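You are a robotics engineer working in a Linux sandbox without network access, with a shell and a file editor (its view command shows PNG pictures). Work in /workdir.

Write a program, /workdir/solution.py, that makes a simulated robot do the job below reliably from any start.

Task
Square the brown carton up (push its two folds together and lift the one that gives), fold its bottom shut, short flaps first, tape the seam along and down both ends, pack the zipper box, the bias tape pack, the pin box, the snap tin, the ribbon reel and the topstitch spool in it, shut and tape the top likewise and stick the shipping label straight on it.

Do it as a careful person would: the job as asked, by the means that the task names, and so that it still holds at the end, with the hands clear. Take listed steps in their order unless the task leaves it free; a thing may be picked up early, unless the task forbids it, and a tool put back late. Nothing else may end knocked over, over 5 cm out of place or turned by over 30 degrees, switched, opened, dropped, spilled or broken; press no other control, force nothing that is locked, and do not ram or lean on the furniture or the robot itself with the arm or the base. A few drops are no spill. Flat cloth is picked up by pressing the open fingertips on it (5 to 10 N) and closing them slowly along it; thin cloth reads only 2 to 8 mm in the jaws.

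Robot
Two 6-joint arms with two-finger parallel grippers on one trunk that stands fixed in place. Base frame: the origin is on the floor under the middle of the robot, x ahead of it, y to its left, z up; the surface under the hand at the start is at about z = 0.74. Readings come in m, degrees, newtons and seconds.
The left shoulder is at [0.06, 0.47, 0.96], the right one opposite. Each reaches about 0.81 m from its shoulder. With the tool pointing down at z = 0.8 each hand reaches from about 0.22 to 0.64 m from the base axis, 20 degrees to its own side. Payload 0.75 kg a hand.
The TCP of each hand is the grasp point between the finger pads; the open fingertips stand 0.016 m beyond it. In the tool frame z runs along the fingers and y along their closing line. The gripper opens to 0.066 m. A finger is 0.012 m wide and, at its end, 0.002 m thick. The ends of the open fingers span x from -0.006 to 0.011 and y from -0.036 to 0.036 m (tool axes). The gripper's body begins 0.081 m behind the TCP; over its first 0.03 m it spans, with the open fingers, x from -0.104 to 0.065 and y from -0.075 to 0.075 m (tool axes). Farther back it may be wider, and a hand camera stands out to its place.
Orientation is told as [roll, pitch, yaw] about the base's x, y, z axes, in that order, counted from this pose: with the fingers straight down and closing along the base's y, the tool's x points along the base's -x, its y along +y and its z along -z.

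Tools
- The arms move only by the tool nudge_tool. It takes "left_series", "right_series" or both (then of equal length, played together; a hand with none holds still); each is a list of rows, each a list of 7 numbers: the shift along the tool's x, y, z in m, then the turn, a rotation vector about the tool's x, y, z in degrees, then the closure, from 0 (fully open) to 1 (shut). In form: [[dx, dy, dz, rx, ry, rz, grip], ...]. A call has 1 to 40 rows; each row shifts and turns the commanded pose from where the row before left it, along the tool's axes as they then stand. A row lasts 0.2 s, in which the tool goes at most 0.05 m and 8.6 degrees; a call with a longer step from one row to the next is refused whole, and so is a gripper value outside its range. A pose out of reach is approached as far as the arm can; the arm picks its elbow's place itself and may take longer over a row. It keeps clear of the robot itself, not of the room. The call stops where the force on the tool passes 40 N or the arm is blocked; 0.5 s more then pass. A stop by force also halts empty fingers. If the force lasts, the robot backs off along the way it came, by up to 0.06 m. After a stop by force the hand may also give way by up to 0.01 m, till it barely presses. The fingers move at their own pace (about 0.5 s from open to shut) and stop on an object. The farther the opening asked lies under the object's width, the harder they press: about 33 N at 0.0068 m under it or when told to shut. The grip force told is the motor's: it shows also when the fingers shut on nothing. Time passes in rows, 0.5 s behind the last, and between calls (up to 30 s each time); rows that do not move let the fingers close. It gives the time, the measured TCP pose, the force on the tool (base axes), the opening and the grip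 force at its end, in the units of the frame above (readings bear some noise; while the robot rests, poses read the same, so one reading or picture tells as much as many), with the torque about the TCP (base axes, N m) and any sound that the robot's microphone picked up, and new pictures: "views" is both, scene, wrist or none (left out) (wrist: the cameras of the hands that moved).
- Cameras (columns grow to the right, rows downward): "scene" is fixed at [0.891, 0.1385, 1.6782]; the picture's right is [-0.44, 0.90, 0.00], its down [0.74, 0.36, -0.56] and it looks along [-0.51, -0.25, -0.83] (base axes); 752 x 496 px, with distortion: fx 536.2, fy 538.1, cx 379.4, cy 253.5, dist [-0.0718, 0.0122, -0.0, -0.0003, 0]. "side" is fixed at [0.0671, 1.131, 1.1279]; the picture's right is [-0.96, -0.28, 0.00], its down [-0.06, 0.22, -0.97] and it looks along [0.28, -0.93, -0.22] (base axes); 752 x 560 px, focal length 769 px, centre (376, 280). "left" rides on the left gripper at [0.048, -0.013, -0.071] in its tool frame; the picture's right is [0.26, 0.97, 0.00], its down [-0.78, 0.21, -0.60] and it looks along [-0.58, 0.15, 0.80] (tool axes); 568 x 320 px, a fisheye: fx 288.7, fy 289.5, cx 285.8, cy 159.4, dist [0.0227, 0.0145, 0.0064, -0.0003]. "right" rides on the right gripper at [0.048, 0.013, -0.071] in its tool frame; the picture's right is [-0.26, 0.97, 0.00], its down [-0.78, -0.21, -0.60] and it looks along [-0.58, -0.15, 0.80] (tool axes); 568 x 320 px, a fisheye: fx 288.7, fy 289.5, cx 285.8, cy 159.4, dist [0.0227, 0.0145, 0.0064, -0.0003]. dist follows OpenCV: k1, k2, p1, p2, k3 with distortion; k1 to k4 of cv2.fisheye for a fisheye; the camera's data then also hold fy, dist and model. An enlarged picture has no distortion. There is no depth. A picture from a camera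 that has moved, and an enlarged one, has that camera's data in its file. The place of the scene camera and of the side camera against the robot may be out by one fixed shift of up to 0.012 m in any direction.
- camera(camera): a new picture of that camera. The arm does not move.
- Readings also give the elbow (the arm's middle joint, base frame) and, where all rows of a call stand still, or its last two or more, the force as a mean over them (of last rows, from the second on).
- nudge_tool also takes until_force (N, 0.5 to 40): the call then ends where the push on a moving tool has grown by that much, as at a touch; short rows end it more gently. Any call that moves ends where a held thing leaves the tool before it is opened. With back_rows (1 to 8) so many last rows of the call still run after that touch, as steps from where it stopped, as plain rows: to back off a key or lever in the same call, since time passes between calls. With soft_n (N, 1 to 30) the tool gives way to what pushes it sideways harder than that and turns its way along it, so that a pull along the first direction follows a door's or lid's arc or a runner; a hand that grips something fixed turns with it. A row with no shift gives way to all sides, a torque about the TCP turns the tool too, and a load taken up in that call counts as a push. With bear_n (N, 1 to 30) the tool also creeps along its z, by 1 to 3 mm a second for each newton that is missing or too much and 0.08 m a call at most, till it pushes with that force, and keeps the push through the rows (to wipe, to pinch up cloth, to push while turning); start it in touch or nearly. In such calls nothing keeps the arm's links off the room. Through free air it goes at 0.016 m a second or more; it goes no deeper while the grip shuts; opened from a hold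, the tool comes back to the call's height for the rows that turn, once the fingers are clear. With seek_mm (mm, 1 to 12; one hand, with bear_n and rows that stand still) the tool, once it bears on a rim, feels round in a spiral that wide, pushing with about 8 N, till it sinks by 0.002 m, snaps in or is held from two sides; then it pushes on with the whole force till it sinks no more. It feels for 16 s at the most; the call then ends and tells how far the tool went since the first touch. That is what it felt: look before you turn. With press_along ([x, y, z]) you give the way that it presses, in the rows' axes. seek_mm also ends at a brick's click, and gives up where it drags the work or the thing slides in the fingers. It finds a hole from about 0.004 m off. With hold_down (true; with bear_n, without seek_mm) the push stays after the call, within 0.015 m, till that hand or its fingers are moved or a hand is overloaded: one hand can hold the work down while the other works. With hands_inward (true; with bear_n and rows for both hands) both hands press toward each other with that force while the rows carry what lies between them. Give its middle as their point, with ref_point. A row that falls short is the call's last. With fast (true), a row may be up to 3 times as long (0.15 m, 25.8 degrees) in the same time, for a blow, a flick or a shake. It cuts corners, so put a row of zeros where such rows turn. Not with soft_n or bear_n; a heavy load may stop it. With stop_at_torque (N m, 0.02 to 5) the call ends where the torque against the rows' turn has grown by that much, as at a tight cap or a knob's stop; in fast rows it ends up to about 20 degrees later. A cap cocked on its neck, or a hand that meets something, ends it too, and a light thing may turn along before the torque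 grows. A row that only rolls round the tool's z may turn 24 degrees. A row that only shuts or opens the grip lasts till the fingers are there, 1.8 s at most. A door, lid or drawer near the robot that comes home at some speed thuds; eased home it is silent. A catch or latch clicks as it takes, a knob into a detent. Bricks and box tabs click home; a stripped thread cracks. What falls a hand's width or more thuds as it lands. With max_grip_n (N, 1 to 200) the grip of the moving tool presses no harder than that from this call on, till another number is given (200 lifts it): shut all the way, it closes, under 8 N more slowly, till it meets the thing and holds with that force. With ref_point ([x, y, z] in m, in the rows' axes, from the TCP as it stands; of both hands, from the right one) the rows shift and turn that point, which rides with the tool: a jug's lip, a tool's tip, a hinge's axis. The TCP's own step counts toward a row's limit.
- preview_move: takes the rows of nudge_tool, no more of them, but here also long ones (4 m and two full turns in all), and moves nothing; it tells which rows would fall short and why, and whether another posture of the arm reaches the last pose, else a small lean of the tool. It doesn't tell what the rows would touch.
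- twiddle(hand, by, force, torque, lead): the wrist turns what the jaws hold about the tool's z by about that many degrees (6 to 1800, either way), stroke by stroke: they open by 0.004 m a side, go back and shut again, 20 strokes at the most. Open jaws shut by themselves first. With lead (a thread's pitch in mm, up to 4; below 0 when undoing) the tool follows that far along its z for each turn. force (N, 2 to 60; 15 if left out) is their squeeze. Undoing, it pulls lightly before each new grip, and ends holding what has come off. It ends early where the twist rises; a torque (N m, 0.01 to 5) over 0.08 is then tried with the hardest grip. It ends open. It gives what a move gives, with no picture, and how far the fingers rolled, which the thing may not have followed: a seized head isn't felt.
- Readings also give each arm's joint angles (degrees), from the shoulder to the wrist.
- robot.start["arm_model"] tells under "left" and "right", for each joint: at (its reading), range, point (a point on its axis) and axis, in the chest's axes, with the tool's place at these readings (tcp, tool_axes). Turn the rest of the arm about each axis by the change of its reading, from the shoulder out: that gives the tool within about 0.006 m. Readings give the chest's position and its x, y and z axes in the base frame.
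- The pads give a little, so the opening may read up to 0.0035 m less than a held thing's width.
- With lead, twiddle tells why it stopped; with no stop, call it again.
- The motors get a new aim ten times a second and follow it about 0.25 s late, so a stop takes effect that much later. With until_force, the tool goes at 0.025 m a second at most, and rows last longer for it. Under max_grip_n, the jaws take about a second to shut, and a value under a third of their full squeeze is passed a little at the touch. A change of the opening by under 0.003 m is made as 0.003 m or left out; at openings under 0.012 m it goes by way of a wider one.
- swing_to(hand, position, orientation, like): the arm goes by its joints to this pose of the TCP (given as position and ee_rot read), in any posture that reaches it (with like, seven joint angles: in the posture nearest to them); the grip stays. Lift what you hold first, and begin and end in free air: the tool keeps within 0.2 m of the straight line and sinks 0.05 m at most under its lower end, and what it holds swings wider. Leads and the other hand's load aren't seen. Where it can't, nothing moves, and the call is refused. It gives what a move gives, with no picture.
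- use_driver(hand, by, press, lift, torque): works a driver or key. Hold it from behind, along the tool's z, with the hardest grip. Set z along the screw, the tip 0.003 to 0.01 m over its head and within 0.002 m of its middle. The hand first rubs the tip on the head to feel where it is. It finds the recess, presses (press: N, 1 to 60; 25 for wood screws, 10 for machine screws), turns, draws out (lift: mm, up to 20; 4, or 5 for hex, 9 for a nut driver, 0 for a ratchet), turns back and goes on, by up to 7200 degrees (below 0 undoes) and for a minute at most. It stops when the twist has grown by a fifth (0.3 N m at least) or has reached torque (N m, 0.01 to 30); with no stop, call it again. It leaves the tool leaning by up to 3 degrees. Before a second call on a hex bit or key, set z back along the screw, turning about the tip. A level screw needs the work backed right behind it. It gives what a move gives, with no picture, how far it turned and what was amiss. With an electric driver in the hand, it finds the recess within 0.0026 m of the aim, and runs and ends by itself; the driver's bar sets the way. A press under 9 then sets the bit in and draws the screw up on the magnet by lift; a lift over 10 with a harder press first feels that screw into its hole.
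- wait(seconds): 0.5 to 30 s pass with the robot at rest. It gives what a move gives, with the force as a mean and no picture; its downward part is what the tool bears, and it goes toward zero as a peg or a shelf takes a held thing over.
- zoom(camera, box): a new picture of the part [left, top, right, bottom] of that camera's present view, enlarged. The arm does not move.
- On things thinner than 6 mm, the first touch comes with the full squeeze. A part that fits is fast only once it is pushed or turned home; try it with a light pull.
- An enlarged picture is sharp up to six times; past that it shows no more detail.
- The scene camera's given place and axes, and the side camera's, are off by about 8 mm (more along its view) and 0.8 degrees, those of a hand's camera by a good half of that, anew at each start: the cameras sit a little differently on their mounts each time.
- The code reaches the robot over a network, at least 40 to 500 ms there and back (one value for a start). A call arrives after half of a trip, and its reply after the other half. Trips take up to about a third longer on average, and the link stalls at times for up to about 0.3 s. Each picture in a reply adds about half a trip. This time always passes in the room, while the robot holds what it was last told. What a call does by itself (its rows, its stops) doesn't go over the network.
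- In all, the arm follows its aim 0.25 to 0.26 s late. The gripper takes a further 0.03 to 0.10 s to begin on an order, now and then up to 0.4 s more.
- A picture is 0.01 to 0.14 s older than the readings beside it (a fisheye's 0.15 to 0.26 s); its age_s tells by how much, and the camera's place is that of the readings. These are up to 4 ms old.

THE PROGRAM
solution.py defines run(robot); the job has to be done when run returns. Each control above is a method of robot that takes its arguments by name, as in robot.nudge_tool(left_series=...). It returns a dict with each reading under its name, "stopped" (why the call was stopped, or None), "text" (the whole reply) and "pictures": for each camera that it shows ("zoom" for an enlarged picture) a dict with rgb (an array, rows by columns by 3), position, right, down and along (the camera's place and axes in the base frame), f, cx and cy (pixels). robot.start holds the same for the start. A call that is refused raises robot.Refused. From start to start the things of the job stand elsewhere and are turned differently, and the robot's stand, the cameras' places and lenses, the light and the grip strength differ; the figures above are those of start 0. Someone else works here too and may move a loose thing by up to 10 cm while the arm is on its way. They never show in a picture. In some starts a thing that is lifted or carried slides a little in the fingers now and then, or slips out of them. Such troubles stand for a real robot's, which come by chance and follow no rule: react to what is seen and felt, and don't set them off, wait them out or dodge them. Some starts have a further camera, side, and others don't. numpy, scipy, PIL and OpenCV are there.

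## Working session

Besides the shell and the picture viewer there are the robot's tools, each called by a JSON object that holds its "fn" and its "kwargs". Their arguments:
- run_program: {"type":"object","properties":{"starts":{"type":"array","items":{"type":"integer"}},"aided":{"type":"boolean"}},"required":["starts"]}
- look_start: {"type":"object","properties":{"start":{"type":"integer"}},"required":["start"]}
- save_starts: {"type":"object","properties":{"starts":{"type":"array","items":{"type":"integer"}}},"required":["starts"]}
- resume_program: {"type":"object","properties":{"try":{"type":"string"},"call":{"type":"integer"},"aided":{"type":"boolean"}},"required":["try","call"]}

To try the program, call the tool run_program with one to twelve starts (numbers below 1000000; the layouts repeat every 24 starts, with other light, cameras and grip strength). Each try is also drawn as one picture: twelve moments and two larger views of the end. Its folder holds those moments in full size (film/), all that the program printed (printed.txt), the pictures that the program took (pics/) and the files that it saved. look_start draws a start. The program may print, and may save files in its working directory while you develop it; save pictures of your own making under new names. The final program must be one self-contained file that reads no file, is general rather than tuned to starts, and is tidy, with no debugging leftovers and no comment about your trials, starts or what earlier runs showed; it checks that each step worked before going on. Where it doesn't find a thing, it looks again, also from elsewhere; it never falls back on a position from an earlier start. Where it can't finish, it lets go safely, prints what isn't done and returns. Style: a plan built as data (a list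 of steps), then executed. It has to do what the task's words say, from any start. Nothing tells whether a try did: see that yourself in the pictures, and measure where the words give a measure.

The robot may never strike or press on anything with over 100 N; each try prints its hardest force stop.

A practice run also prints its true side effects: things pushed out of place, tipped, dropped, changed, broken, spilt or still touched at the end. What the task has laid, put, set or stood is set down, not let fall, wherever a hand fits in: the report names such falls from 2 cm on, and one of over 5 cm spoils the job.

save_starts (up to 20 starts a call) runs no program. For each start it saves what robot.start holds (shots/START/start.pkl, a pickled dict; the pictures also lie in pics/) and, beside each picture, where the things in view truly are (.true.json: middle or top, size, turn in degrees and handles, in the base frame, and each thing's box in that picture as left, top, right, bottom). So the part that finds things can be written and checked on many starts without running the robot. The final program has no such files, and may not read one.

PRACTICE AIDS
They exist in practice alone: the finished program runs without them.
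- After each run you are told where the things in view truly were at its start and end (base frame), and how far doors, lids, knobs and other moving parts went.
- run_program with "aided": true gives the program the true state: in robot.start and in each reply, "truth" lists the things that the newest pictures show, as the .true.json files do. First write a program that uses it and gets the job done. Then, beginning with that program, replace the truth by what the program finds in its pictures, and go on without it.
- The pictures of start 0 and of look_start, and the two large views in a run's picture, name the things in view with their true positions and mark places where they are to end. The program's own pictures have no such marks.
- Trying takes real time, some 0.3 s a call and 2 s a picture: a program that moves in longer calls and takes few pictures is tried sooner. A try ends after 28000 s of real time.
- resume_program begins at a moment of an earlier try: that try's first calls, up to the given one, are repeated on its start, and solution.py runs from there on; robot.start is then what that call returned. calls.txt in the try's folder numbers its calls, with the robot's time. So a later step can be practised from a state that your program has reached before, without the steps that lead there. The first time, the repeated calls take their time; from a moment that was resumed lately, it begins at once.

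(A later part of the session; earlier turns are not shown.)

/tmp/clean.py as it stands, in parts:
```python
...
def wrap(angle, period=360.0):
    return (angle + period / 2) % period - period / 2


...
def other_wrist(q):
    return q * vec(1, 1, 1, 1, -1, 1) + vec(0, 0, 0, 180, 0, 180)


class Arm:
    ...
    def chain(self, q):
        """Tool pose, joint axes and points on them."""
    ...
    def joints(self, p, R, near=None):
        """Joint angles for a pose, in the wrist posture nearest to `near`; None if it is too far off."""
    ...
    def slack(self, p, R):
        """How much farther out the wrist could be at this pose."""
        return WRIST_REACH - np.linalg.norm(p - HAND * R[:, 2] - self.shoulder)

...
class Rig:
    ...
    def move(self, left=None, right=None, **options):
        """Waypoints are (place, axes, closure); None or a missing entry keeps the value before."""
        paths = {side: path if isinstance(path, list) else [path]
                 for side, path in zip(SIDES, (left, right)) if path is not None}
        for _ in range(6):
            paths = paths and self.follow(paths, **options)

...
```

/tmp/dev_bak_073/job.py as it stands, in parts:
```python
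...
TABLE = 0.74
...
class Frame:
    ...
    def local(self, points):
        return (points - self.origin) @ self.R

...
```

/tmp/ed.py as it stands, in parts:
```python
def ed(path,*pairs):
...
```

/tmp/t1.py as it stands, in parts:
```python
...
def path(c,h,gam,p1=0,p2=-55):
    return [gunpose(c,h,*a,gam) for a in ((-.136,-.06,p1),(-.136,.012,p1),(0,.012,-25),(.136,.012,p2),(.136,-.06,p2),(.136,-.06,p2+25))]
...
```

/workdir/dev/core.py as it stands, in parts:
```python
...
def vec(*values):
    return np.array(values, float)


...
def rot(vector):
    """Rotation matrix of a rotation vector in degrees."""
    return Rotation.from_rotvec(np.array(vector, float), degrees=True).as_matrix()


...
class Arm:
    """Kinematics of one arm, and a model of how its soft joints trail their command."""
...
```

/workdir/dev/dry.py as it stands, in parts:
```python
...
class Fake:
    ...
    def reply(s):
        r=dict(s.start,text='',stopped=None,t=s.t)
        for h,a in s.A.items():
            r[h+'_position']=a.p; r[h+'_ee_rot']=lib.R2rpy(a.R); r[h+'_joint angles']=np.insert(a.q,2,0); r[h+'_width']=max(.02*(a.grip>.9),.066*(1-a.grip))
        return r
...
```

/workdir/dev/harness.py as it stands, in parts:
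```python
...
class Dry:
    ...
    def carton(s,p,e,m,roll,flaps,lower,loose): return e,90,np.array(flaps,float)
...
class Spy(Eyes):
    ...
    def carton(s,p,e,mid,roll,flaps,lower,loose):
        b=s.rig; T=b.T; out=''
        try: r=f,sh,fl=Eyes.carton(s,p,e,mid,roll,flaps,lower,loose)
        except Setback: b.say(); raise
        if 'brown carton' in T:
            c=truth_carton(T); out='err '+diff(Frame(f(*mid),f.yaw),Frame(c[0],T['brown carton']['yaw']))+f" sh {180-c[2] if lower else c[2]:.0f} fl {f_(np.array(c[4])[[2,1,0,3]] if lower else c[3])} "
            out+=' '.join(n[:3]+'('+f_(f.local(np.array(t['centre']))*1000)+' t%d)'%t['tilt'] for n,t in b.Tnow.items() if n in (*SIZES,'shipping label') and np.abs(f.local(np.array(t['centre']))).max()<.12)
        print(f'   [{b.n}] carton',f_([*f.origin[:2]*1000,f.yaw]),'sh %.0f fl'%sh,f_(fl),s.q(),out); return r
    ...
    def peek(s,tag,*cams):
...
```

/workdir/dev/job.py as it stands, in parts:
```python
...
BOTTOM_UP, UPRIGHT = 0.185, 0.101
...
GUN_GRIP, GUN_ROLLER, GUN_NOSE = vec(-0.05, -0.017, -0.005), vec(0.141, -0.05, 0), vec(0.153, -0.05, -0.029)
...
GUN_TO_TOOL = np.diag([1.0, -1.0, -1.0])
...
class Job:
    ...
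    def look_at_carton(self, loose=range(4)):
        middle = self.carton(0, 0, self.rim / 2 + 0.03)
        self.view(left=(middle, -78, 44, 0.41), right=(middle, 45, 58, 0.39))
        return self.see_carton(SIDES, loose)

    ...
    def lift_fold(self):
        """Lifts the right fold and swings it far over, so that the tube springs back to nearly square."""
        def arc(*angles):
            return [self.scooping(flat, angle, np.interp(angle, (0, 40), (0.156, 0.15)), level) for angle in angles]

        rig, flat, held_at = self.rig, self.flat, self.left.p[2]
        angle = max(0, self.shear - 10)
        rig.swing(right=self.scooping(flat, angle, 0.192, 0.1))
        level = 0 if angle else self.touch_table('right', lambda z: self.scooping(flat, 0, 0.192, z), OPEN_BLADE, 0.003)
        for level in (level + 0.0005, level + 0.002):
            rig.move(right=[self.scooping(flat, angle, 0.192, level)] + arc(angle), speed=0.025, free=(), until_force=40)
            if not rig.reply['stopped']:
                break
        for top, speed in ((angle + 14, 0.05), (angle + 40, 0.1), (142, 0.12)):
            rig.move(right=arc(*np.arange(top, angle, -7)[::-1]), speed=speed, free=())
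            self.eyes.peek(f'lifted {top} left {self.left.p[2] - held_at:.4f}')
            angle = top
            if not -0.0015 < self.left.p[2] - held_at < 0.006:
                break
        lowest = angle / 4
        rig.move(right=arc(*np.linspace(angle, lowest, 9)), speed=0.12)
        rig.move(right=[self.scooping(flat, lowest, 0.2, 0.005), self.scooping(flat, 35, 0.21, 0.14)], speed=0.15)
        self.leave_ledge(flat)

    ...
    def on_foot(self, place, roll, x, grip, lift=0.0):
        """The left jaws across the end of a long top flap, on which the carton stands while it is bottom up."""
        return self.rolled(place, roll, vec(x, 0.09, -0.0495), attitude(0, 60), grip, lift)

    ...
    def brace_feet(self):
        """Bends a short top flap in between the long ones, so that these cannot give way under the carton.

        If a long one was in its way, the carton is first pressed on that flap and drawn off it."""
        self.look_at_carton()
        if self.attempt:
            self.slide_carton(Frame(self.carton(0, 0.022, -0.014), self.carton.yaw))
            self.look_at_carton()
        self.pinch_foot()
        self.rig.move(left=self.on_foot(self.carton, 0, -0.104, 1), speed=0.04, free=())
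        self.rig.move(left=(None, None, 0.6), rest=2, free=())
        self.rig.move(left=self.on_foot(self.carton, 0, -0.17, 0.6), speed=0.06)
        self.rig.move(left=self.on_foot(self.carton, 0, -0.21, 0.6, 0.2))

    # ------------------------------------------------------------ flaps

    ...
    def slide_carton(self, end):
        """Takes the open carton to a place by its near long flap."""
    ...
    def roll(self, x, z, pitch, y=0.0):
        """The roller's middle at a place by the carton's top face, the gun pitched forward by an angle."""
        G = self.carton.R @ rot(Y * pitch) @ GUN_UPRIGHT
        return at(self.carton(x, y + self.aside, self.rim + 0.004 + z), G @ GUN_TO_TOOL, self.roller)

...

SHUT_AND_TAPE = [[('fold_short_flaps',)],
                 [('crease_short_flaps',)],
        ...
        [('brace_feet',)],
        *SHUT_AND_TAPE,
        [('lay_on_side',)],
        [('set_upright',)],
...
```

```bash
cd /workdir && export OMP_NUM_THREADS=1 OPENBLAS_NUM_THREADS=1 && cat dev/ed.py && python3 - <<'EOF'
import sys; sys.path.insert(0,'dev')
from ed import ed
ed('dev/job.py',
# 1. brace after crease
'''        If a long one was in its way, the carton is first pressed on that flap and drawn off it."""
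        self.look_at_carton()
        if self.attempt:
            self.slide_carton(''','''        If a long one was in its way, the carton is first pressed on that flap and drawn off it."""
        if self.attempt:
            self.look_at_carton()
            self.slide_carton(''',
'''        self.rig.move(left=self.on_foot(self.carton, 0, -0.21, 0.6, 0.2))
''','''        self.rig.move(left=self.on_foot(self.carton, 0, -0.21, 0.6, 0.2))
        self.look_at_carton()
''',
('SHUT_AND_TAPE = [[','        [(\'lay_on_side\',)],'),
'''SHORT_FLAPS = [[('fold_short_flaps',)], [('crease_short_flaps',)]]
SHUT_AND_TAPE = [('fold_long_flaps',), ('take_gun',), ('lay_tape',), ('return_gun',), ('check_tape',)]
PLAN = [[('survey',)],
        [('clear_table',), ('move_gun_aside',)],
        [('square_up',), ('stand_up',)],
        *SHORT_FLAPS,
        [('brace_feet',)],
        SHUT_AND_TAPE,
''',
'''        *SHUT_AND_TAPE,
        [('stick_label',)''','''        *SHORT_FLAPS,
        SHUT_AND_TAPE,
        [('stick_label',)''',
# 4/5. lift_fold
('        for top, speed in ((angle + 14','        lowest = angle / 4'),
'''        for top, speed in ((angle + 14, 0.05), (angle + 40, 0.1), (126, 0.12)):
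            rig.move(right=arc(*np.arange(top, angle, -7)[::-1]), speed=speed, free=())
            self.eyes.peek(f'lifted {top} left {self.left.p[2] - held_at:.4f}')
            angle = top
            if not -0.0015 < self.left.p[2] - held_at < 0.006 or self.left.force[2] < 5:
                break
        else:
            rig.move(right=arc(134, 142), speed=0.025, free=(), until_force=27)
            self.eyes.peek(f'lifted all {rig.reply["stopped"]}')
''')
EOF
sed -n '/^SHORT_FLAPS/,/^def describe/p' dev/job.py; sed -n '/def lift_fold/,/def square_up/p' dev/job.py; grep -E "dab|roller" runs/076_start13/log.txt | cut -c1-170 | head -50
```

```text
def ed(path,*pairs):
    s=open(path).read()
    for a,b in zip(pairs[::2],pairs[1::2]):
        if isinstance(a,tuple):
            i=s.index(a[0]); k=s.index(a[1],i); s=s[:i]+b+s[k:]
        else:
            assert a in s,a
            s=s.replace(a,b)
    open(path,'w').write(s)
SHORT_FLAPS = [[('fold_short_flaps',)], [('crease_short_flaps',)]]
SHUT_AND_TAPE = [('fold_long_flaps',), ('take_gun',), ('lay_tape',), ('return_gun',), ('check_tape',)]
PLAN = [[('survey',)],
        [('clear_table',), ('move_gun_aside',)],
        [('square_up',), ('stand_up',)],
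        *SHORT_FLAPS,
        [('brace_feet',)],
        SHUT_AND_TAPE,
        [('lay_on_side',)],
        [('set_upright',)],
        [('centre_carton',), ('spread_long_flaps',)],
        *[[('pack', name)] for name in SLOTS],
        *SHORT_FLAPS,
        SHUT_AND_TAPE,
        [('stick_label',), ('check_label',)]]


def describe(step):
    def lift_fold(self):
        """Lifts the right fold and swings it far over, so that the tube springs back to nearly square."""
        def arc(*angles):
            return [self.scooping(flat, angle, np.interp(angle, (0, 40), (0.156, 0.15)), level) for angle in angles]

        rig, flat, held_at = self.rig, self.flat, self.left.p[2]
        angle = max(0, self.shear - 10)
        rig.swing(right=self.scooping(flat, angle, 0.192, 0.1))
        level = 0 if angle else self.touch_table('right', lambda z: self.scooping(flat, 0, 0.192, z), OPEN_BLADE, 0.003)
        for level in (level + 0.0005, level + 0.002):
            rig.move(right=[self.scooping(flat, angle, 0.192, level)] + arc(angle), speed=0.025, free=(), until_force=40)
            if not rig.reply['stopped']:
                break
        for top, speed in ((angle + 14, 0.05), (angle + 40, 0.1), (126, 0.12)):
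            rig.move(right=arc(*np.arange(top, angle, -7)[::-1]), speed=speed, free=())
            self.eyes.peek(f'lifted {top} left {self.left.p[2] - held_at:.4f}')
            angle = top
            if not -0.0015 < self.left.p[2] - held_at < 0.006 or self.left.force[2] < 5:
                break
        else:
            rig.move(right=arc(134, 142), speed=0.025, free=(), until_force=27)
            self.eyes.peek(f'lifted all {rig.reply["stopped"]}')
        lowest = angle / 4
        rig.move(right=arc(*np.linspace(angle, lowest, 9)), speed=0.12)
        rig.move(right=[self.scooping(flat, lowest, 0.2, 0.005), self.scooping(flat, 35, 0.21, 0.14)], speed=0.15)
        self.leave_ledge(flat)

    def square_up(self):
   [246] roller guess 119,0,32 seen 108,-2,30 s0.63 aside 0 w 21.9 true 116,-3,30
   [250] dab 0.000 -0.042 lag 0.012: read 125,-2,-51 true 139,-3,-69 carton 1,1,136 0
   [252] dab 0.006 -0.042 lag 0.013: read 119,-2,-51 true 138,-2,-75 carton 1,1,136 0
   [254] dab 0.012 -0.042 lag 0.014: read 115,-1,-52 true 138,1,-80 carton 1,1,136 0
   [258] dab 0.000 -0.028 lag 0.002: read 115,1,-36 true 138,5,-66 carton 1,1,136 0
   [260] dab 0.010 -0.028 lag 0.012: read 115,0,-38 true 139,4,-68 carton 1,1,136 0
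   [262] dab 0.016 -0.028 lag 0.013: read 110,-1,-38 true 139,3,-73 carton 1,1,136 0
   [266] dab 0.000 -0.014 lag 0.002: read 115,1,-23 true 142,7,-57 carton 1,1,136 0
   [268] dab 0.010 -0.014 lag 0.007: read 110,1,-24 true 137,6,-56 carton 1,1,136 0
   [270] dab 0.020 -0.014 lag 0.014: read 107,1,-24 true 137,6,-58 carton 1,1,136 0
   [274] dab 0.000 0.000 lag 0.003: read 116,1,-7 true 142,9,-41 carton 1,1,136 0
   [276] dab 0.010 0.000 lag 0.007: read 110,0,-9 true 138,8,-44 carton 1,1,136 0
   [278] dab 0.020 0.000 lag 0.016: read 109,0,-10 true 138,6,-45 carton 1,1,136 0
   [282] dab 0.000 0.014 lag 0.002: read 115,2,6 true 143,11,-31 carton 1,1,136 0
   [284] dab 0.010 0.014 lag 0.007: read 110,2,5 true 138,12,-30 carton 1,1,136 0
   [286] dab 0.020 0.014 lag 0.014: read 107,1,4 true 138,11,-32 carton 1,1,136 0
   [290] dab 0.000 -0.042 lag 0.001: read 114,0,-50 true 143,14,-87 carton 1,1,136 0
   [292] dab 0.010 -0.042 lag 0.007: read 110,0,-51 true 137,13,-86 carton 1,1,136 0
   [294] dab 0.020 -0.042 lag 0.014: read 107,0,-52 true 137,12,-88 carton 1,1,136 0
   [298] dab 0.000 -0.028 lag 0.002: read 115,1,-36 true 143,16,-73 carton 1,1,136 0
   [300] dab 0.010 -0.028 lag 0.007: read 110,0,-37 true 138,13,-74 carton 1,1,136 0
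   [302] dab 0.020 -0.028 lag 0.014: read 107,0,-38 true 138,12,-75 carton 1,1,136 0
   [306] dab 0.000 -0.014 lag 0.004: read 117,1,-23 true 144,16,-59 carton 1,1,136 0
   [308] dab 0.010 -0.014 lag 0.007: read 110,0,-22 true 138,16,-59 carton 1,1,136 0
   [310] dab 0.020 -0.014 lag 0.014: read 107,0,-24 true 138,15,-62 carton 1,1,136 0
   [314] dab 0.000 0.000 lag 0.003: read 116,3,-8 true 143,18,-44 carton 1,1,136 0
   [316] dab 0.010 0.000 lag 0.006: read 109,2,-9 true 137,18,-45 carton 1,1,136 0
   [318] dab 0.020 0.000 lag 0.015: read 108,1,-10 true 137,14,-48 carton 1,1,136 0
   [322] dab 0.000 0.014 lag 0.002: read 115,1,6 true 142,17,-31 carton 1,1,136 0
   [324] dab 0.010 0.014 lag 0.007: read 110,1,5 true 138,17,-32 carton 1,1,136 0
   [326] dab 0.020 0.014 lag 0.015: read 108,0,3 true 137,13,-34 carton 1,1,136 0
   [329] roller guess 120,0,34 seen 106,-5,29 s0.24 aside 1 w 24.6 true 141,16,-1
   [332] roller guess 114,0,12 seen 103,10,14 s0.52 aside 1 w 23.7 true 136,18,-35
   [334] roller guess 101,0,12 seen 111,5,13 s0.49 aside -4 w 24.6 true 137,18,-30
   [336] roller guess 76,0,12 seen 68,1,11 s0.54 aside -8 w 26.9 true 136,8,-15
   [338] roller guess 31,0,12 seen 90,7,13 s0.77 aside -9 w 28.5 true 97,6,12
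   [348] dab 0.000 0.010 lag 0.005: read -117,-5,2 true -137,-5,-32 carton 1,4,136 0
   [350] dab 0.010 0.010 lag 0.009: read -111,-5,0 true -136,-5,-38 carton 1,4,136 0
   [352] dab 0.019 0.010 lag 0.011: read -104,-6,0 true -136,-4,-43 carton 1,4,136 0
   [356] dab 0.000 -0.004 lag -0.001: read -111,-6,-11 true -142,-4,-56 carton 1,4,136 0
   [358] dab 0.010 -0.004 lag 0.003: read -105,-6,-12 true -138,-4,-57 carton 1,4,136 0
   [360] dab 0.020 -0.004 lag 0.011: read -103,-6,-13 true -137,-4,-57 carton 1,4,136 0
   [364] dab 0.000 -0.018 lag -0.000: read -112,-8,-26 true -144,-5,-71 carton 1,4,136 0
   [366] dab 0.010 -0.018 lag 0.002: read -104,-7,-26 true -136,-4,-72 carton 1,4,136 0
   [368] dab 0.020 -0.018 lag 0.012: read -104,-6,-26 true -139,-6,-71 carton 1,4,136 0
   [372] dab 0.000 -0.032 lag -0.001: read -111,-7,-40 true -142,-5,-85 carton 1,4,136 0
   [374] dab 0.010 -0.032 lag 0.007: read -109,-7,-39 true -140,-6,-84 carton 1,4,136 0
   [376] dab 0.020 -0.032 lag 0.009: read -101,-6,-38 true -135,-5,-83 carton 7,5,136 2
   [380] dab 0.000 -0.044 lag -0.002: read -110,-7,-52 true -142,-5,-97 carton 7,5,136 2
   [382] dab 0.010 -0.044 lag 0.003: read -105,-6,-51 true -138,-5,-97 carton 7,5,136 2
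```

```bash
cd /workdir && sed -n '/== lay_tape/,/== return_gun/p' runs/076_start13/log.txt | grep -vE "^ +\[[0-9]+\] (dab|roller)" | head -30 | cut -c1-150; grep -E "tape \[" runs/076_start*/log.txt | cut -c1-190; sed -n '/== lay_tape/,/== return_gun/p' runs/076_start23/log.txt | head -60 | cut -c1-150
```

```text
== lay_tape [] call 244 t=627
   NOTE 277 heard: rip
   NOTE 285 heard: rip
   NOTE 289 heard: snap
   NOTE 317 heard: rip
   NOTE 325 heard: rip
   NOTE 335 heard: rip
   NOTE 337 heard: rip
   NOTE 341 heard: rip, rip
   [342] three quarters: read -44,-6,-8 true 16,6,12 carton 1,4,136 0
   NOTE 343 heard: rip
   [344] end: read -130,-6,-10 true -80,5,12 carton 1,4,136 0
   NOTE 345 heard: snap
   NOTE 351 heard: rip
   NOTE 353 heard: snap
== return_gun [] call 427 t=882
== lay_tape [] call 467 t=1003
   NOTE 500 heard: rip
   NOTE 508 heard: rip
   NOTE 518 heard: rip, rip
   NOTE 520 heard: rip
   NOTE 522 heard: rip
   NOTE 524 heard: rip, rip
   [525] three quarters: read -46,8,-8 true 17,19,14 carton 0,3,136 1
   NOTE 526 heard: snap
   [527] end: read -134,7,-13 true -78,17,12 carton 0,3,136 1
   NOTE 534 heard: rip, snap
== return_gun [] call 570 t=1156
== lay_tape [] call 610 t=1274
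   NOTE 615 heard: rip
runs/076_start13/log.txt:== lay_tape [] call 244 t=627
runs/076_start13/log.txt:== check_tape [] call 435 t=914
runs/076_start13/log.txt:      tape [ 0.  -0.  -0.  -0.   0.   0.   0.9  1.   0.9  1.   1.   1. ] legs [0.24 0.22 0.19] [0.04 0.43 0.4 ]
runs/076_start13/log.txt:== lay_tape [] call 467 t=1003
runs/076_start13/log.txt:== check_tape [] call 578 t=1188
runs/076_start13/log.txt:      tape [ 0.   0.   0.  -0.  -0.  -0.   0.9  0.9  0.9  0.9  0.9  0.9] legs [0.35 0.36 0.37] [0.07 0.4  0.38]
runs/076_start13/log.txt:== lay_tape [] call 610 t=1274
runs/076_start13/log.txt:== check_tape [] call 715 t=1453
runs/076_start13/log.txt:      tape [ 0.  -0.   0.   0.   0.9  1.   0.9  0.9  1.   0.9  0.9  0.9] legs [0.3  0.29 0.3 ] [0.04 0.43 0.39]
runs/076_start13/log.txt:== lay_tape [] call 747 t=1541
runs/076_start13/log.txt:== check_tape [] call 854 t=1723
runs/076_start15/log.txt:== lay_tape [] call 284 t=688
runs/076_start17/log.txt:== lay_tape [] call 248 t=547
runs/076_start17/log.txt:== check_tape [] call 325 t=669
runs/076_start17/log.txt:      tape [0.9 0.9 0.9 0.9 1.  0.9 0.9 0.9 0.9 0.9 0.9 0.9] legs [0.29 0.29 0.29] [1.06 1.01 0.97]
runs/076_start17/log.txt:== lay_tape [] call 625 t=1268
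runs/076_start17/log.txt:== check_tape [] call 696 t=1385
runs/076_start17/log.txt:      tape [0.9 0.9 0.9 0.9 0.9 0.9 0.9 0.9 0.9 0.9 0.9 1. ] legs [0.25 0.24 0.27] [0.8  0.66 0.52]
runs/076_start22/log.txt:== lay_tape [] call 254 t=561
runs/076_start22/log.txt:== check_tape [] call 325 t=682
runs/076_start22/log.txt:      tape [0.9 0.9 0.9 1.  0.9 0.9 0.9 0.9 0.9 0.9 0.9 0.9] legs [0.34 0.35 0.3 ] [0.95 0.91 0.9 ]
runs/076_start22/log.txt:== lay_tape [] call 642 t=1343
runs/076_start22/log.txt:== check_tape [] call 713 t=1465
runs/076_start22/log.txt:      tape [0.9 0.9 1.  0.9 0.9 0.9 0.9 0.9 0.9 0.9 0.9 0.9] legs [0.33 0.33 0.36] [0.81 0.73 0.41]
runs/076_start23/log.txt:== lay_tape [] call 237 t=548
runs/076_start23/log.txt:== check_tape [] call 370 t=734
runs/076_start23/log.txt:      tape [0.9 1.  1.  1.  0.9 0.9 0.9 0.9 0.9 0.9 0.9 0.9] legs [0.27 0.26 0.25] [1.05 1.03 0.96]
runs/076_start23/log.txt:== lay_tape [] call 658 t=1349
runs/076_start23/log.txt:== check_tape [] call 739 t=1484
runs/076_start23/log.txt:      tape [1.  1.  1.  1.  1.  1.  0.9 0.9 0.9 0.9 0.9 1. ] legs [0.26 0.24 0.29] [0.68 0.64 0.5 ]
runs/076_start7/log.txt:== lay_tape [] call 292 t=570
runs/076_start7/log.txt:== check_tape [] call 367 t=685
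runs/076_start7/log.txt:      tape [0.9 0.9 0.9 0.9 0.9 1.  0.9 0.9 0.9 0.9 0.9 0.9] legs [0.46 0.47 0.34] [0.73 0.61 0.59]
runs/076_start7/log.txt:== lay_tape [] call 664 t=1274
runs/076_start7/log.txt:== check_tape [] call 735 t=1385
runs/076_start7/log.txt:      tape [0.9 0.9 0.9 0.9 0.9 0.9 0.9 0.9 0.9 0.9 0.9 1. ] legs [0.29 0.33 0.23] [0.41 0.36 0.31]
== lay_tape [] call 237 t=548
   [239] roller guess 116,0,30 seen 110,3,30 s0.66 aside 0 w 21.8 true 115,2,30
   NOTE 242 heard: rip
   [243] dab 0.000 -0.042 lag 0.010: read 123,-3,-54 true 138,5,-67 carton 2,5,136 0
   [247] dab 0.000 -0.028 lag 0.010: read 123,-3,-40 true 138,5,-53 carton 2,5,136 0
   [249] dab 0.008 -0.028 lag 0.011: read 116,-3,-40 true 137,6,-61 carton 2,5,136 0
   [251] dab 0.015 -0.028 lag 0.012: read 110,-3,-41 true 138,5,-68 carton 2,5,136 0
   [255] dab 0.000 -0.014 lag 0.010: read 123,-3,-27 true 138,10,-44 carton 2,5,136 0
   [257] dab 0.008 -0.014 lag 0.011: read 116,-3,-27 true 138,9,-51 carton 2,5,136 0
   [259] dab 0.015 -0.014 lag 0.012: read 110,-4,-27 true 138,9,-57 carton 2,5,136 0
   NOTE 262 heard: rip
   [263] dab 0.000 0.000 lag 0.011: read 124,-3,-13 true 138,10,-33 carton 2,5,136 0
   NOTE 266 heard: rip
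   [267] dab 0.000 0.014 lag 0.011: read 124,-3,0 true 138,9,-19 carton 2,5,136 0
   [270] roller guess 118,0,30 seen 165,9,32 s0.50 aside -2 w 22.6 true 124,7,13
   NOTE 271 heard: rip
   [273] roller guess 116,0,12 seen 101,5,12 s0.66 aside -10 w 21.8 true 110,6,13
   NOTE 274 heard: rip
   [275] roller guess 80,0,12 seen 56,-5,10 s0.63 aside -13 w 23.1 true 55,-10,12
   NOTE 276 heard: rip
   [277] roller guess 53,0,12 seen 29,-5,11 s0.84 aside -10 w 23.3 true 27,-5,12
   [279] roller guess 24,0,12 seen 19,-4,12 s0.67 aside -6 w 21.8 true 19,-4,12
   NOTE 282 heard: rip
   [283] three quarters: read -41,10,-2 true -5,7,13 carton 2,10,136 0
   NOTE 284 heard: rip, rip
   [285] end: read -128,7,-6 true -93,5,13 carton 2,10,136 0
   NOTE 288 heard: rip
   [289] dab 0.000 0.010 lag 0.012: read -124,6,-1 true -136,6,-23 carton 2,10,136 0
   [293] dab 0.000 -0.004 lag 0.011: read -123,6,-15 true -136,5,-37 carton 2,10,136 0
   NOTE 294 heard: rip
   [295] dab 0.007 -0.004 lag 0.011: read -116,5,-16 true -136,6,-45 carton 2,10,136 0
   [299] dab 0.000 -0.018 lag 0.005: read -117,5,-30 true -135,5,-59 carton 2,10,136 0
   [301] dab 0.010 -0.018 lag 0.012: read -114,6,-29 true -134,6,-58 carton 2,10,136 0
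   [303] dab 0.016 -0.018 lag 0.011: read -107,5,-32 true -135,5,-68 carton 2,10,136 0
   [307] dab 0.000 -0.032 lag -0.000: read -112,6,-43 true -137,7,-79 carton 2,10,136 0
   [309] dab 0.010 -0.032 lag 0.006: read -108,5,-45 true -136,8,-82 carton 2,10,136 0
   [311] dab 0.020 -0.032 lag 0.015: read -107,6,-44 true -136,7,-81 carton 2,10,136 0
   [315] dab 0.000 -0.044 lag 0.000: read -112,5,-55 true -139,6,-93 carton 2,10,136 0
   [317] dab 0.010 -0.044 lag 0.008: read -110,6,-54 true -137,7,-90 carton 2,10,136 0
   [319] dab 0.020 -0.044 lag 0.015: read -108,6,-52 true -136,6,-89 carton 2,10,136 1
   [323] dab 0.000 0.010 lag 0.001: read -113,6,0 true -141,8,-37 carton 2,10,136 1
   [325] dab 0.010 0.010 lag 0.004: read -106,6,-1 true -135,8,-39 carton 2,10,136 1
   [327] dab 0.020 0.010 lag 0.012: read -104,6,-2 true -133,6,-38 carton 2,10,136 1
   NOTE 328 heard: rip
   [331] dab 0.000 -0.004 lag 0.000: read -112,6,-15 true -140,7,-53 carton 2,10,136 1
   [333] dab 0.010 -0.004 lag 0.004: read -106,6,-16 true -133,7,-52 carton 2,10,136 1
   [335] dab 0.020 -0.004 lag 0.012: read -104,6,-17 true -134,8,-53 carton 2,10,136 1
   [339] dab 0.000 -0.018 lag -0.000: read -112,5,-29 true -140,8,-66 carton 2,10,136 1
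   [341] dab 0.010 -0.018 lag 0.003: read -105,5,-30 true -134,7,-68 carton 2,10,136 1
   [343] dab 0.020 -0.018 lag 0.012: read -104,6,-30 true -134,7,-68 carton 3,11,136 1
   [347] dab 0.000 -0.032 lag -0.001: read -111,5,-43 true -139,8,-81 carton 3,11,136 1
   [349] dab 0.010 -0.032 lag 0.003: read -105,5,-43 true -134,8,-82 carton 3,11,136 1
   [351] dab 0.020 -0.032 lag 0.012: read -104,6,-43 true -135,7,-81 carton 3,11,136 1
   [355] dab 0.000 -0.044 lag -0.002: read -110,5,-55 true -138,7,-93 carton 3,11,136 1
   [357] dab 0.010 -0.044 lag 0.006: read -108,5,-53 true -137,7,-92 carton 3,11,136 1
   [359] dab 0.020 -0.044 lag 0.015: read -107,6,-53 true -135,7,-90 carton 4,10,136 1
   NOTE 361 heard: snap
== return_gun [] call 362 t=703
== lay_tape [] call 658 t=1349
   [660] roller guess 115,0,31 seen 103,3,33 s0.59 aside 0 w 21.8 true 112,3,32
```

```bash
cd /workdir && for k in 17 22; do sed -n '/== lay_tape/,/== return_gun/p' runs/076_start$k/log.txt | grep -E "dab|NOTE|==" | sed -E 's/ carton.*//; s/ +/ /g; s/NOTE [0-9]+ heard://' | tr '\n' ';' | cut -c1-2600; echo; echo; done; grep -n "tau" dev/*.py | head
```

```text
== lay_tape [] call 248 t=547;  rip; [254] dab 0.000 -0.042 lag 0.016: read 129,-4,-49 true 133,-8,-55; [258] dab 0.000 -0.028 lag 0.016: read 129,-2,-37 true 132,-5,-41;  rip; [262] dab 0.000 -0.014 lag 0.016: read 129,-4,-23 true 133,-6,-28;  rip; [266] dab 0.000 0.000 lag 0.016: read 129,-3,-9 true 132,-5,-14;  rip; [270] dab 0.000 0.014 lag 0.010: read 123,0,12 true 126,-2,7;  rip;  rip, rip;  rip;  rip, rip;  rip, rip; [292] dab 0.000 0.010 lag 0.013: read -125,9,8 true -135,-6,5; [294] dab 0.005 0.010 lag 0.014: read -120,10,9 true -132,-5,4; [296] dab 0.010 0.010 lag 0.018: read -120,11,9 true -131,-6,4;  rip; [300] dab 0.000 -0.004 lag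 0.014: read -126,10,-12 true -136,-6,-15;  rip; [304] dab 0.000 -0.018 lag 0.013: read -125,8,-25 true -136,-7,-29;  rip; [308] dab 0.000 -0.032 lag 0.013: read -125,10,-41 true -137,-6,-45; [312] dab 0.000 -0.044 lag 0.013: read -125,10,-52 true -137,-7,-57; [314] dab 0.005 -0.044 lag 0.017: read -124,11,-51 true -137,-6,-57;  snap;== return_gun [] call 317 t=638;== lay_tape [] call 625 t=1268;  rip, snap, rip; [631] dab 0.000 -0.042 lag 0.017: read 130,-4,-50 true 133,-4,-57;  snap, rip; [635] dab 0.000 -0.028 lag 0.017: read 130,-4,-36 true 133,-3,-43;  rip; [639] dab 0.000 -0.014 lag 0.016: read 129,-4,-21 true 132,-5,-28;  rip; [643] dab 0.000 0.000 lag 0.016: read 129,-4,-7 true 134,-4,-16;  rip; [647] dab 0.000 0.014 lag 0.012: read 125,-2,12 true 128,-4,4;  rip;  rip;  rip;  rip, rip;  rip, rip;  rip; [669] dab 0.000 0.010 lag 0.017: read -129,10,0 true -141,-9,-7;  rip; [673] dab 0.000 -0.004 lag 0.018: read -130,11,-13 true -144,-10,-21; [677] dab 0.000 -0.018 lag 0.017: read -129,11,-26 true -144,-10,-35;  rip; [681] dab 0.000 -0.032 lag 0.016: read -128,11,-41 true -143,-12,-50;  snap, rip; [685] dab 0.000 -0.044 lag 0.015: read -127,11,-54 true -143,-13,-65;  snap;== return_gun [] call 688 t=1356;


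== lay_tape [] call 254 t=561;  rip; [260] dab 0.000 -0.042 lag 0.017: read 130,-6,-50 true 137,5,-55; [264] dab 0.000 -0.028 lag 0.016: read 129,-7,-37 true 138,3,-42;  rip; [268] dab 0.000 -0.014 lag 0.016: read 129,-6,-22 true 138,4,-28;  rip; [272] dab 0.000 0.000 lag 0.016: read 129,-6,-9 true 139,6,-15;  rip; [276] dab 0.000 0.014 lag 0.012: read 125,-5,10 true 134,5,3;  rip;  rip;  rip;  rip, rip;  rip, rip;  rip; [298] dab 0.000 0.010 lag 0.015: read -127,9,9 true -129,5,5;  rip; [302] dab 0.000 -0.004 lag 0.018: read -130,9,-8 true -135,5,-13;  rip; [306] dab 0.000 -0.018 lag 0.017: read -129,9,-23 true -135,4,-30;  rip; [310] dab 0.000 -0.032 lag 0.017: read -129,9,-38 true -134,2,-45; [314] dab 0.000 -0.044 lag 0.017: read -129,9,-50 true -134,3,-58;  snap;== return_gun [] call 317 t=652;== lay_tape [] call 642 t=1343;  rip, snap, rip; [648] dab 0.000 -0.042 lag 0.015: read 128,-4,-49 true 139,3,-59;  snap, rip; [652] dab 0.000 -0.028 lag 0.015: read 128,-4,-36 true 138,1,-44;  rip; [656] dab 0.000 -0.014 lag 0.016: read 129,-3,-21 true 138,3,-29;  rip; [660] dab 0.000 0.000 lag 0.015: read 128,-4,-7 true 138,2,-17;  rip; [664] dab 0.000 0.014 lag 0.011: read 124,-3,11 true 131,3,5;  rip, rip;  rip;  rip;  rip;  rip, rip;  rip;  rip; [686] dab 0.000 0.010 lag 0.017: read -129,8,5 true -136,3,-7;  rip; [690] dab 0.000 -0.004 lag 0.017: read -129,7,-11 true -137,2,-24; [694] dab 0.000 -0.018 lag 0.016: read -128,6,-25 true -137,0,-38;  snap, rip; [698] dab 0.000 -0.032 lag 0.015: read -127,7,-39 true -137,1,-54;  rip; [702] dab 0.000 -0.044 lag 0.015: read -127,7,-51 true -138,-1,-68;  snap;== return_gun [] call 705 t=1435;
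```

```bash
cd /workdir && export OMP_NUM_THREADS=1 OPENBLAS_NUM_THREADS=1 && python3 - <<'EOF'
import sys; sys.path.insert(0,'dev')
from job import *
import geom
class R: pass
rig=R(); rig.left,rig.right=Arm('left'),Arm('right')
j=Job(rig,None); a=rig.right
def tau(p,Rm):
    q=a.joints(p,Rm)
    if q is None: return None
    q=other_wrist(q)
    P,Rr,ax,pts=a.chain(q); d=rot(Z*q[0])@X; r=lambda v:(v-a.shoulder)@d
    return 9.81*(.49*r(pts[2])+.365*(r(pts[2])+r(pts[3]))+.55*r(p-.11*Rm[:,2])+.45*r(p)), wrap(q).round(), a.slack(p,Rm), p.round(3)
for rim in (BOTTOM_UP,UPRIGHT):
    j.rim=rim
    for x,z,pit in ((.16,-.03,45),(.16,-.03,56),(.147,.04,56),(.147,-.04,56),(.147,-.04,62),(.147,-.04,70),(-.152,-.044,-60),(-.152,-.044,-70),(-.152,-.044,-75),(-.152,.03,-75)):
        p,Rm,_=j.roll(x,z,pit); t=tau(p,Rm)
        G=Rm@GUN_TO_TOOL.T; hub=p+G@(vec(.0365,.0095,0)-GUN_GRIP); tail=p+G@(vec(-.155,-.017,0)-GUN_GRIP); blade=p+G@(vec(.1315,-.023,0)-GUN_GRIP)
        print(rim,x,z,pit,'tau %.2f'%t[0],t[1],'slack %.3f'%t[2],t[3],'roll above table %.3f'%(hub[2]-.053-TABLE),'tail',tail.round(3),'hub local',(j.carton.local(hub)-Z*(rim+.004)).round(3))
print(geom.BASE)
EOF
```

```text
0.185 0.16 -0.03 45 tau 8.69 [ -6.  31.  94. -63. -58.  92.] slack 0.138 [ 0.656 -0.379  1.011] roll above table 0.138 tail [ 0.703 -0.437  1.085] hub local [0.276 0.    0.002]
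0.185 0.16 -0.03 56 tau 9.03 [ -7.  37.  91. -63. -60. 101.] slack 0.127 [ 0.668 -0.393  0.978] roll above table 0.115 tail [ 0.724 -0.46   1.037] hub local [ 0.28   0.    -0.021]
0.185 0.147 0.04 56 tau 8.63 [ -6.  28.  91. -67. -55. 109.] slack 0.129 [ 0.659 -0.383  1.048] roll above table 0.185 tail [ 0.715 -0.45   1.107] hub local [0.267 0.    0.049]
0.185 0.147 -0.04 56 tau 8.91 [ -6.  37.  94. -61. -60.  97.] slack 0.137 [ 0.659 -0.383  0.968] roll above table 0.105 tail [ 0.715 -0.45   1.027] hub local [ 0.267  0.    -0.031]
0.185 0.147 -0.04 62 tau 9.07 [ -7.  40.  92. -61. -61. 102.] slack 0.131 [ 0.664 -0.389  0.95 ] roll above table 0.093 tail [ 0.724 -0.46   0.999] hub local [ 0.267 -0.    -0.043]
0.185 0.147 -0.04 70 tau 9.24 [ -7.  44.  90. -60. -63. 108.] slack 0.125 [ 0.669 -0.394  0.923] roll above table 0.076 tail [ 0.733 -0.469  0.959] hub local [ 0.266 -0.    -0.06 ]
0.185 -0.152 -0.044 -60 tau 7.99 [ 86.  25. 106.  55. -57. -98.] slack 0.182 [0.233 0.073 1.009] roll above table 0.196 tail [0.168 0.137 1.062] hub local [-0.213  0.     0.06 ]
0.185 -0.152 -0.044 -70 tau 8.32 [  88.   31.  103.   56.  -59. -107.] slack 0.171 [0.22  0.088 0.981] roll above table 0.184 tail [0.149 0.156 1.017] hub local [-0.23   0.     0.048]
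0.185 -0.152 -0.044 -75 tau 8.47 [  89.   33.  102.   56.  -60. -111.] slack 0.166 [0.215 0.093 0.966] roll above table 0.177 tail [0.142 0.164 0.993] hub local [-0.238 -0.     0.041]
0.185 -0.152 0.03 -75 tau 8.17 [  89.   24.  100.   61.  -55. -122.] slack 0.159 [0.215 0.093 1.04 ] roll above table 0.251 tail [0.142 0.164 1.067] hub local [-0.238 -0.     0.115]
0.101 0.16 -0.03 45 tau 9.00 [ -6.  42.  94. -58. -63.  81.] slack 0.140 [ 0.656 -0.379  0.927] roll above table 0.054 tail [ 0.703 -0.437  1.001] hub local [0.276 0.    0.002]
0.101 0.16 -0.03 56 tau 9.32 [ -7.  48.  89. -59. -64.  91.] slack 0.123 [ 0.668 -0.393  0.894] roll above table 0.031 tail [ 0.724 -0.46   0.953] hub local [ 0.28   0.    -0.021]
0.101 0.147 0.04 56 tau 8.93 [ -6.  38.  94. -60. -61.  97.] slack 0.137 [ 0.659 -0.383  0.964] roll above table 0.101 tail [ 0.715 -0.45   1.023] hub local [0.267 0.    0.049]
0.101 0.147 -0.04 56 tau 9.21 [ -6.  48.  92. -57. -65.  88.] slack 0.131 [ 0.659 -0.383  0.884] roll above table 0.021 tail [ 0.715 -0.45   0.943] hub local [ 0.267  0.    -0.031]
0.101 0.147 -0.04 62 tau 9.35 [ -7.  52.  89. -57. -66.  94.] slack 0.122 [ 0.664 -0.389  0.866] roll above table 0.009 tail [ 0.724 -0.46   0.915] hub local [ 0.267 -0.    -0.043]
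0.101 0.147 -0.04 70 tau 9.49 [ -7.  56.  86. -57. -67. 101.] slack 0.111 [ 0.669 -0.394  0.839] roll above table -0.008 tail [ 0.733 -0.469  0.875] hub local [ 0.266 -0.    -0.06 ]
0.101 -0.152 -0.044 -60 tau 8.37 [ 86.  37. 106.  50. -64. -87.] slack 0.184 [0.233 0.073 0.925] roll above table 0.112 tail [0.168 0.137 0.978] hub local [-0.213  0.     0.06 ]
0.101 -0.152 -0.044 -70 tau 8.68 [ 88.  42. 102.  51. -66. -97.] slack 0.167 [0.22  0.088 0.897] roll above table 0.100 tail [0.149 0.156 0.933] hub local [-0.23   0.     0.048]
0.101 -0.152 -0.044 -75 tau 8.81 [  89.   45.  100.   51.  -67. -102.] slack 0.159 [0.215 0.093 0.882] roll above table 0.093 tail [0.142 0.164 0.909] hub local [-0.238 -0.     0.041]
0.101 -0.152 0.03 -75 tau 8.51 [  89.   35.  102.   55.  -61. -109.] slack 0.166 [0.215 0.093 0.956] roll above table 0.167 tail [0.142 0.164 0.983] hub local [-0.238 -0.     0.115]
{'table': (array([0.7 , 0.  , 0.64]), array([[1., 0., 0.],
       [0., 1., 0.],
       [0., 0., 1.]]), array([0.5, 1. , 0.1])), 'robot': (array([-0.04,  0.  ,  0.63]), array([[1., 0., 0.],
       [0., 1., 0.],
       [0., 0., 1.]]), array([0.2, 0.6, 0.2]))}
```

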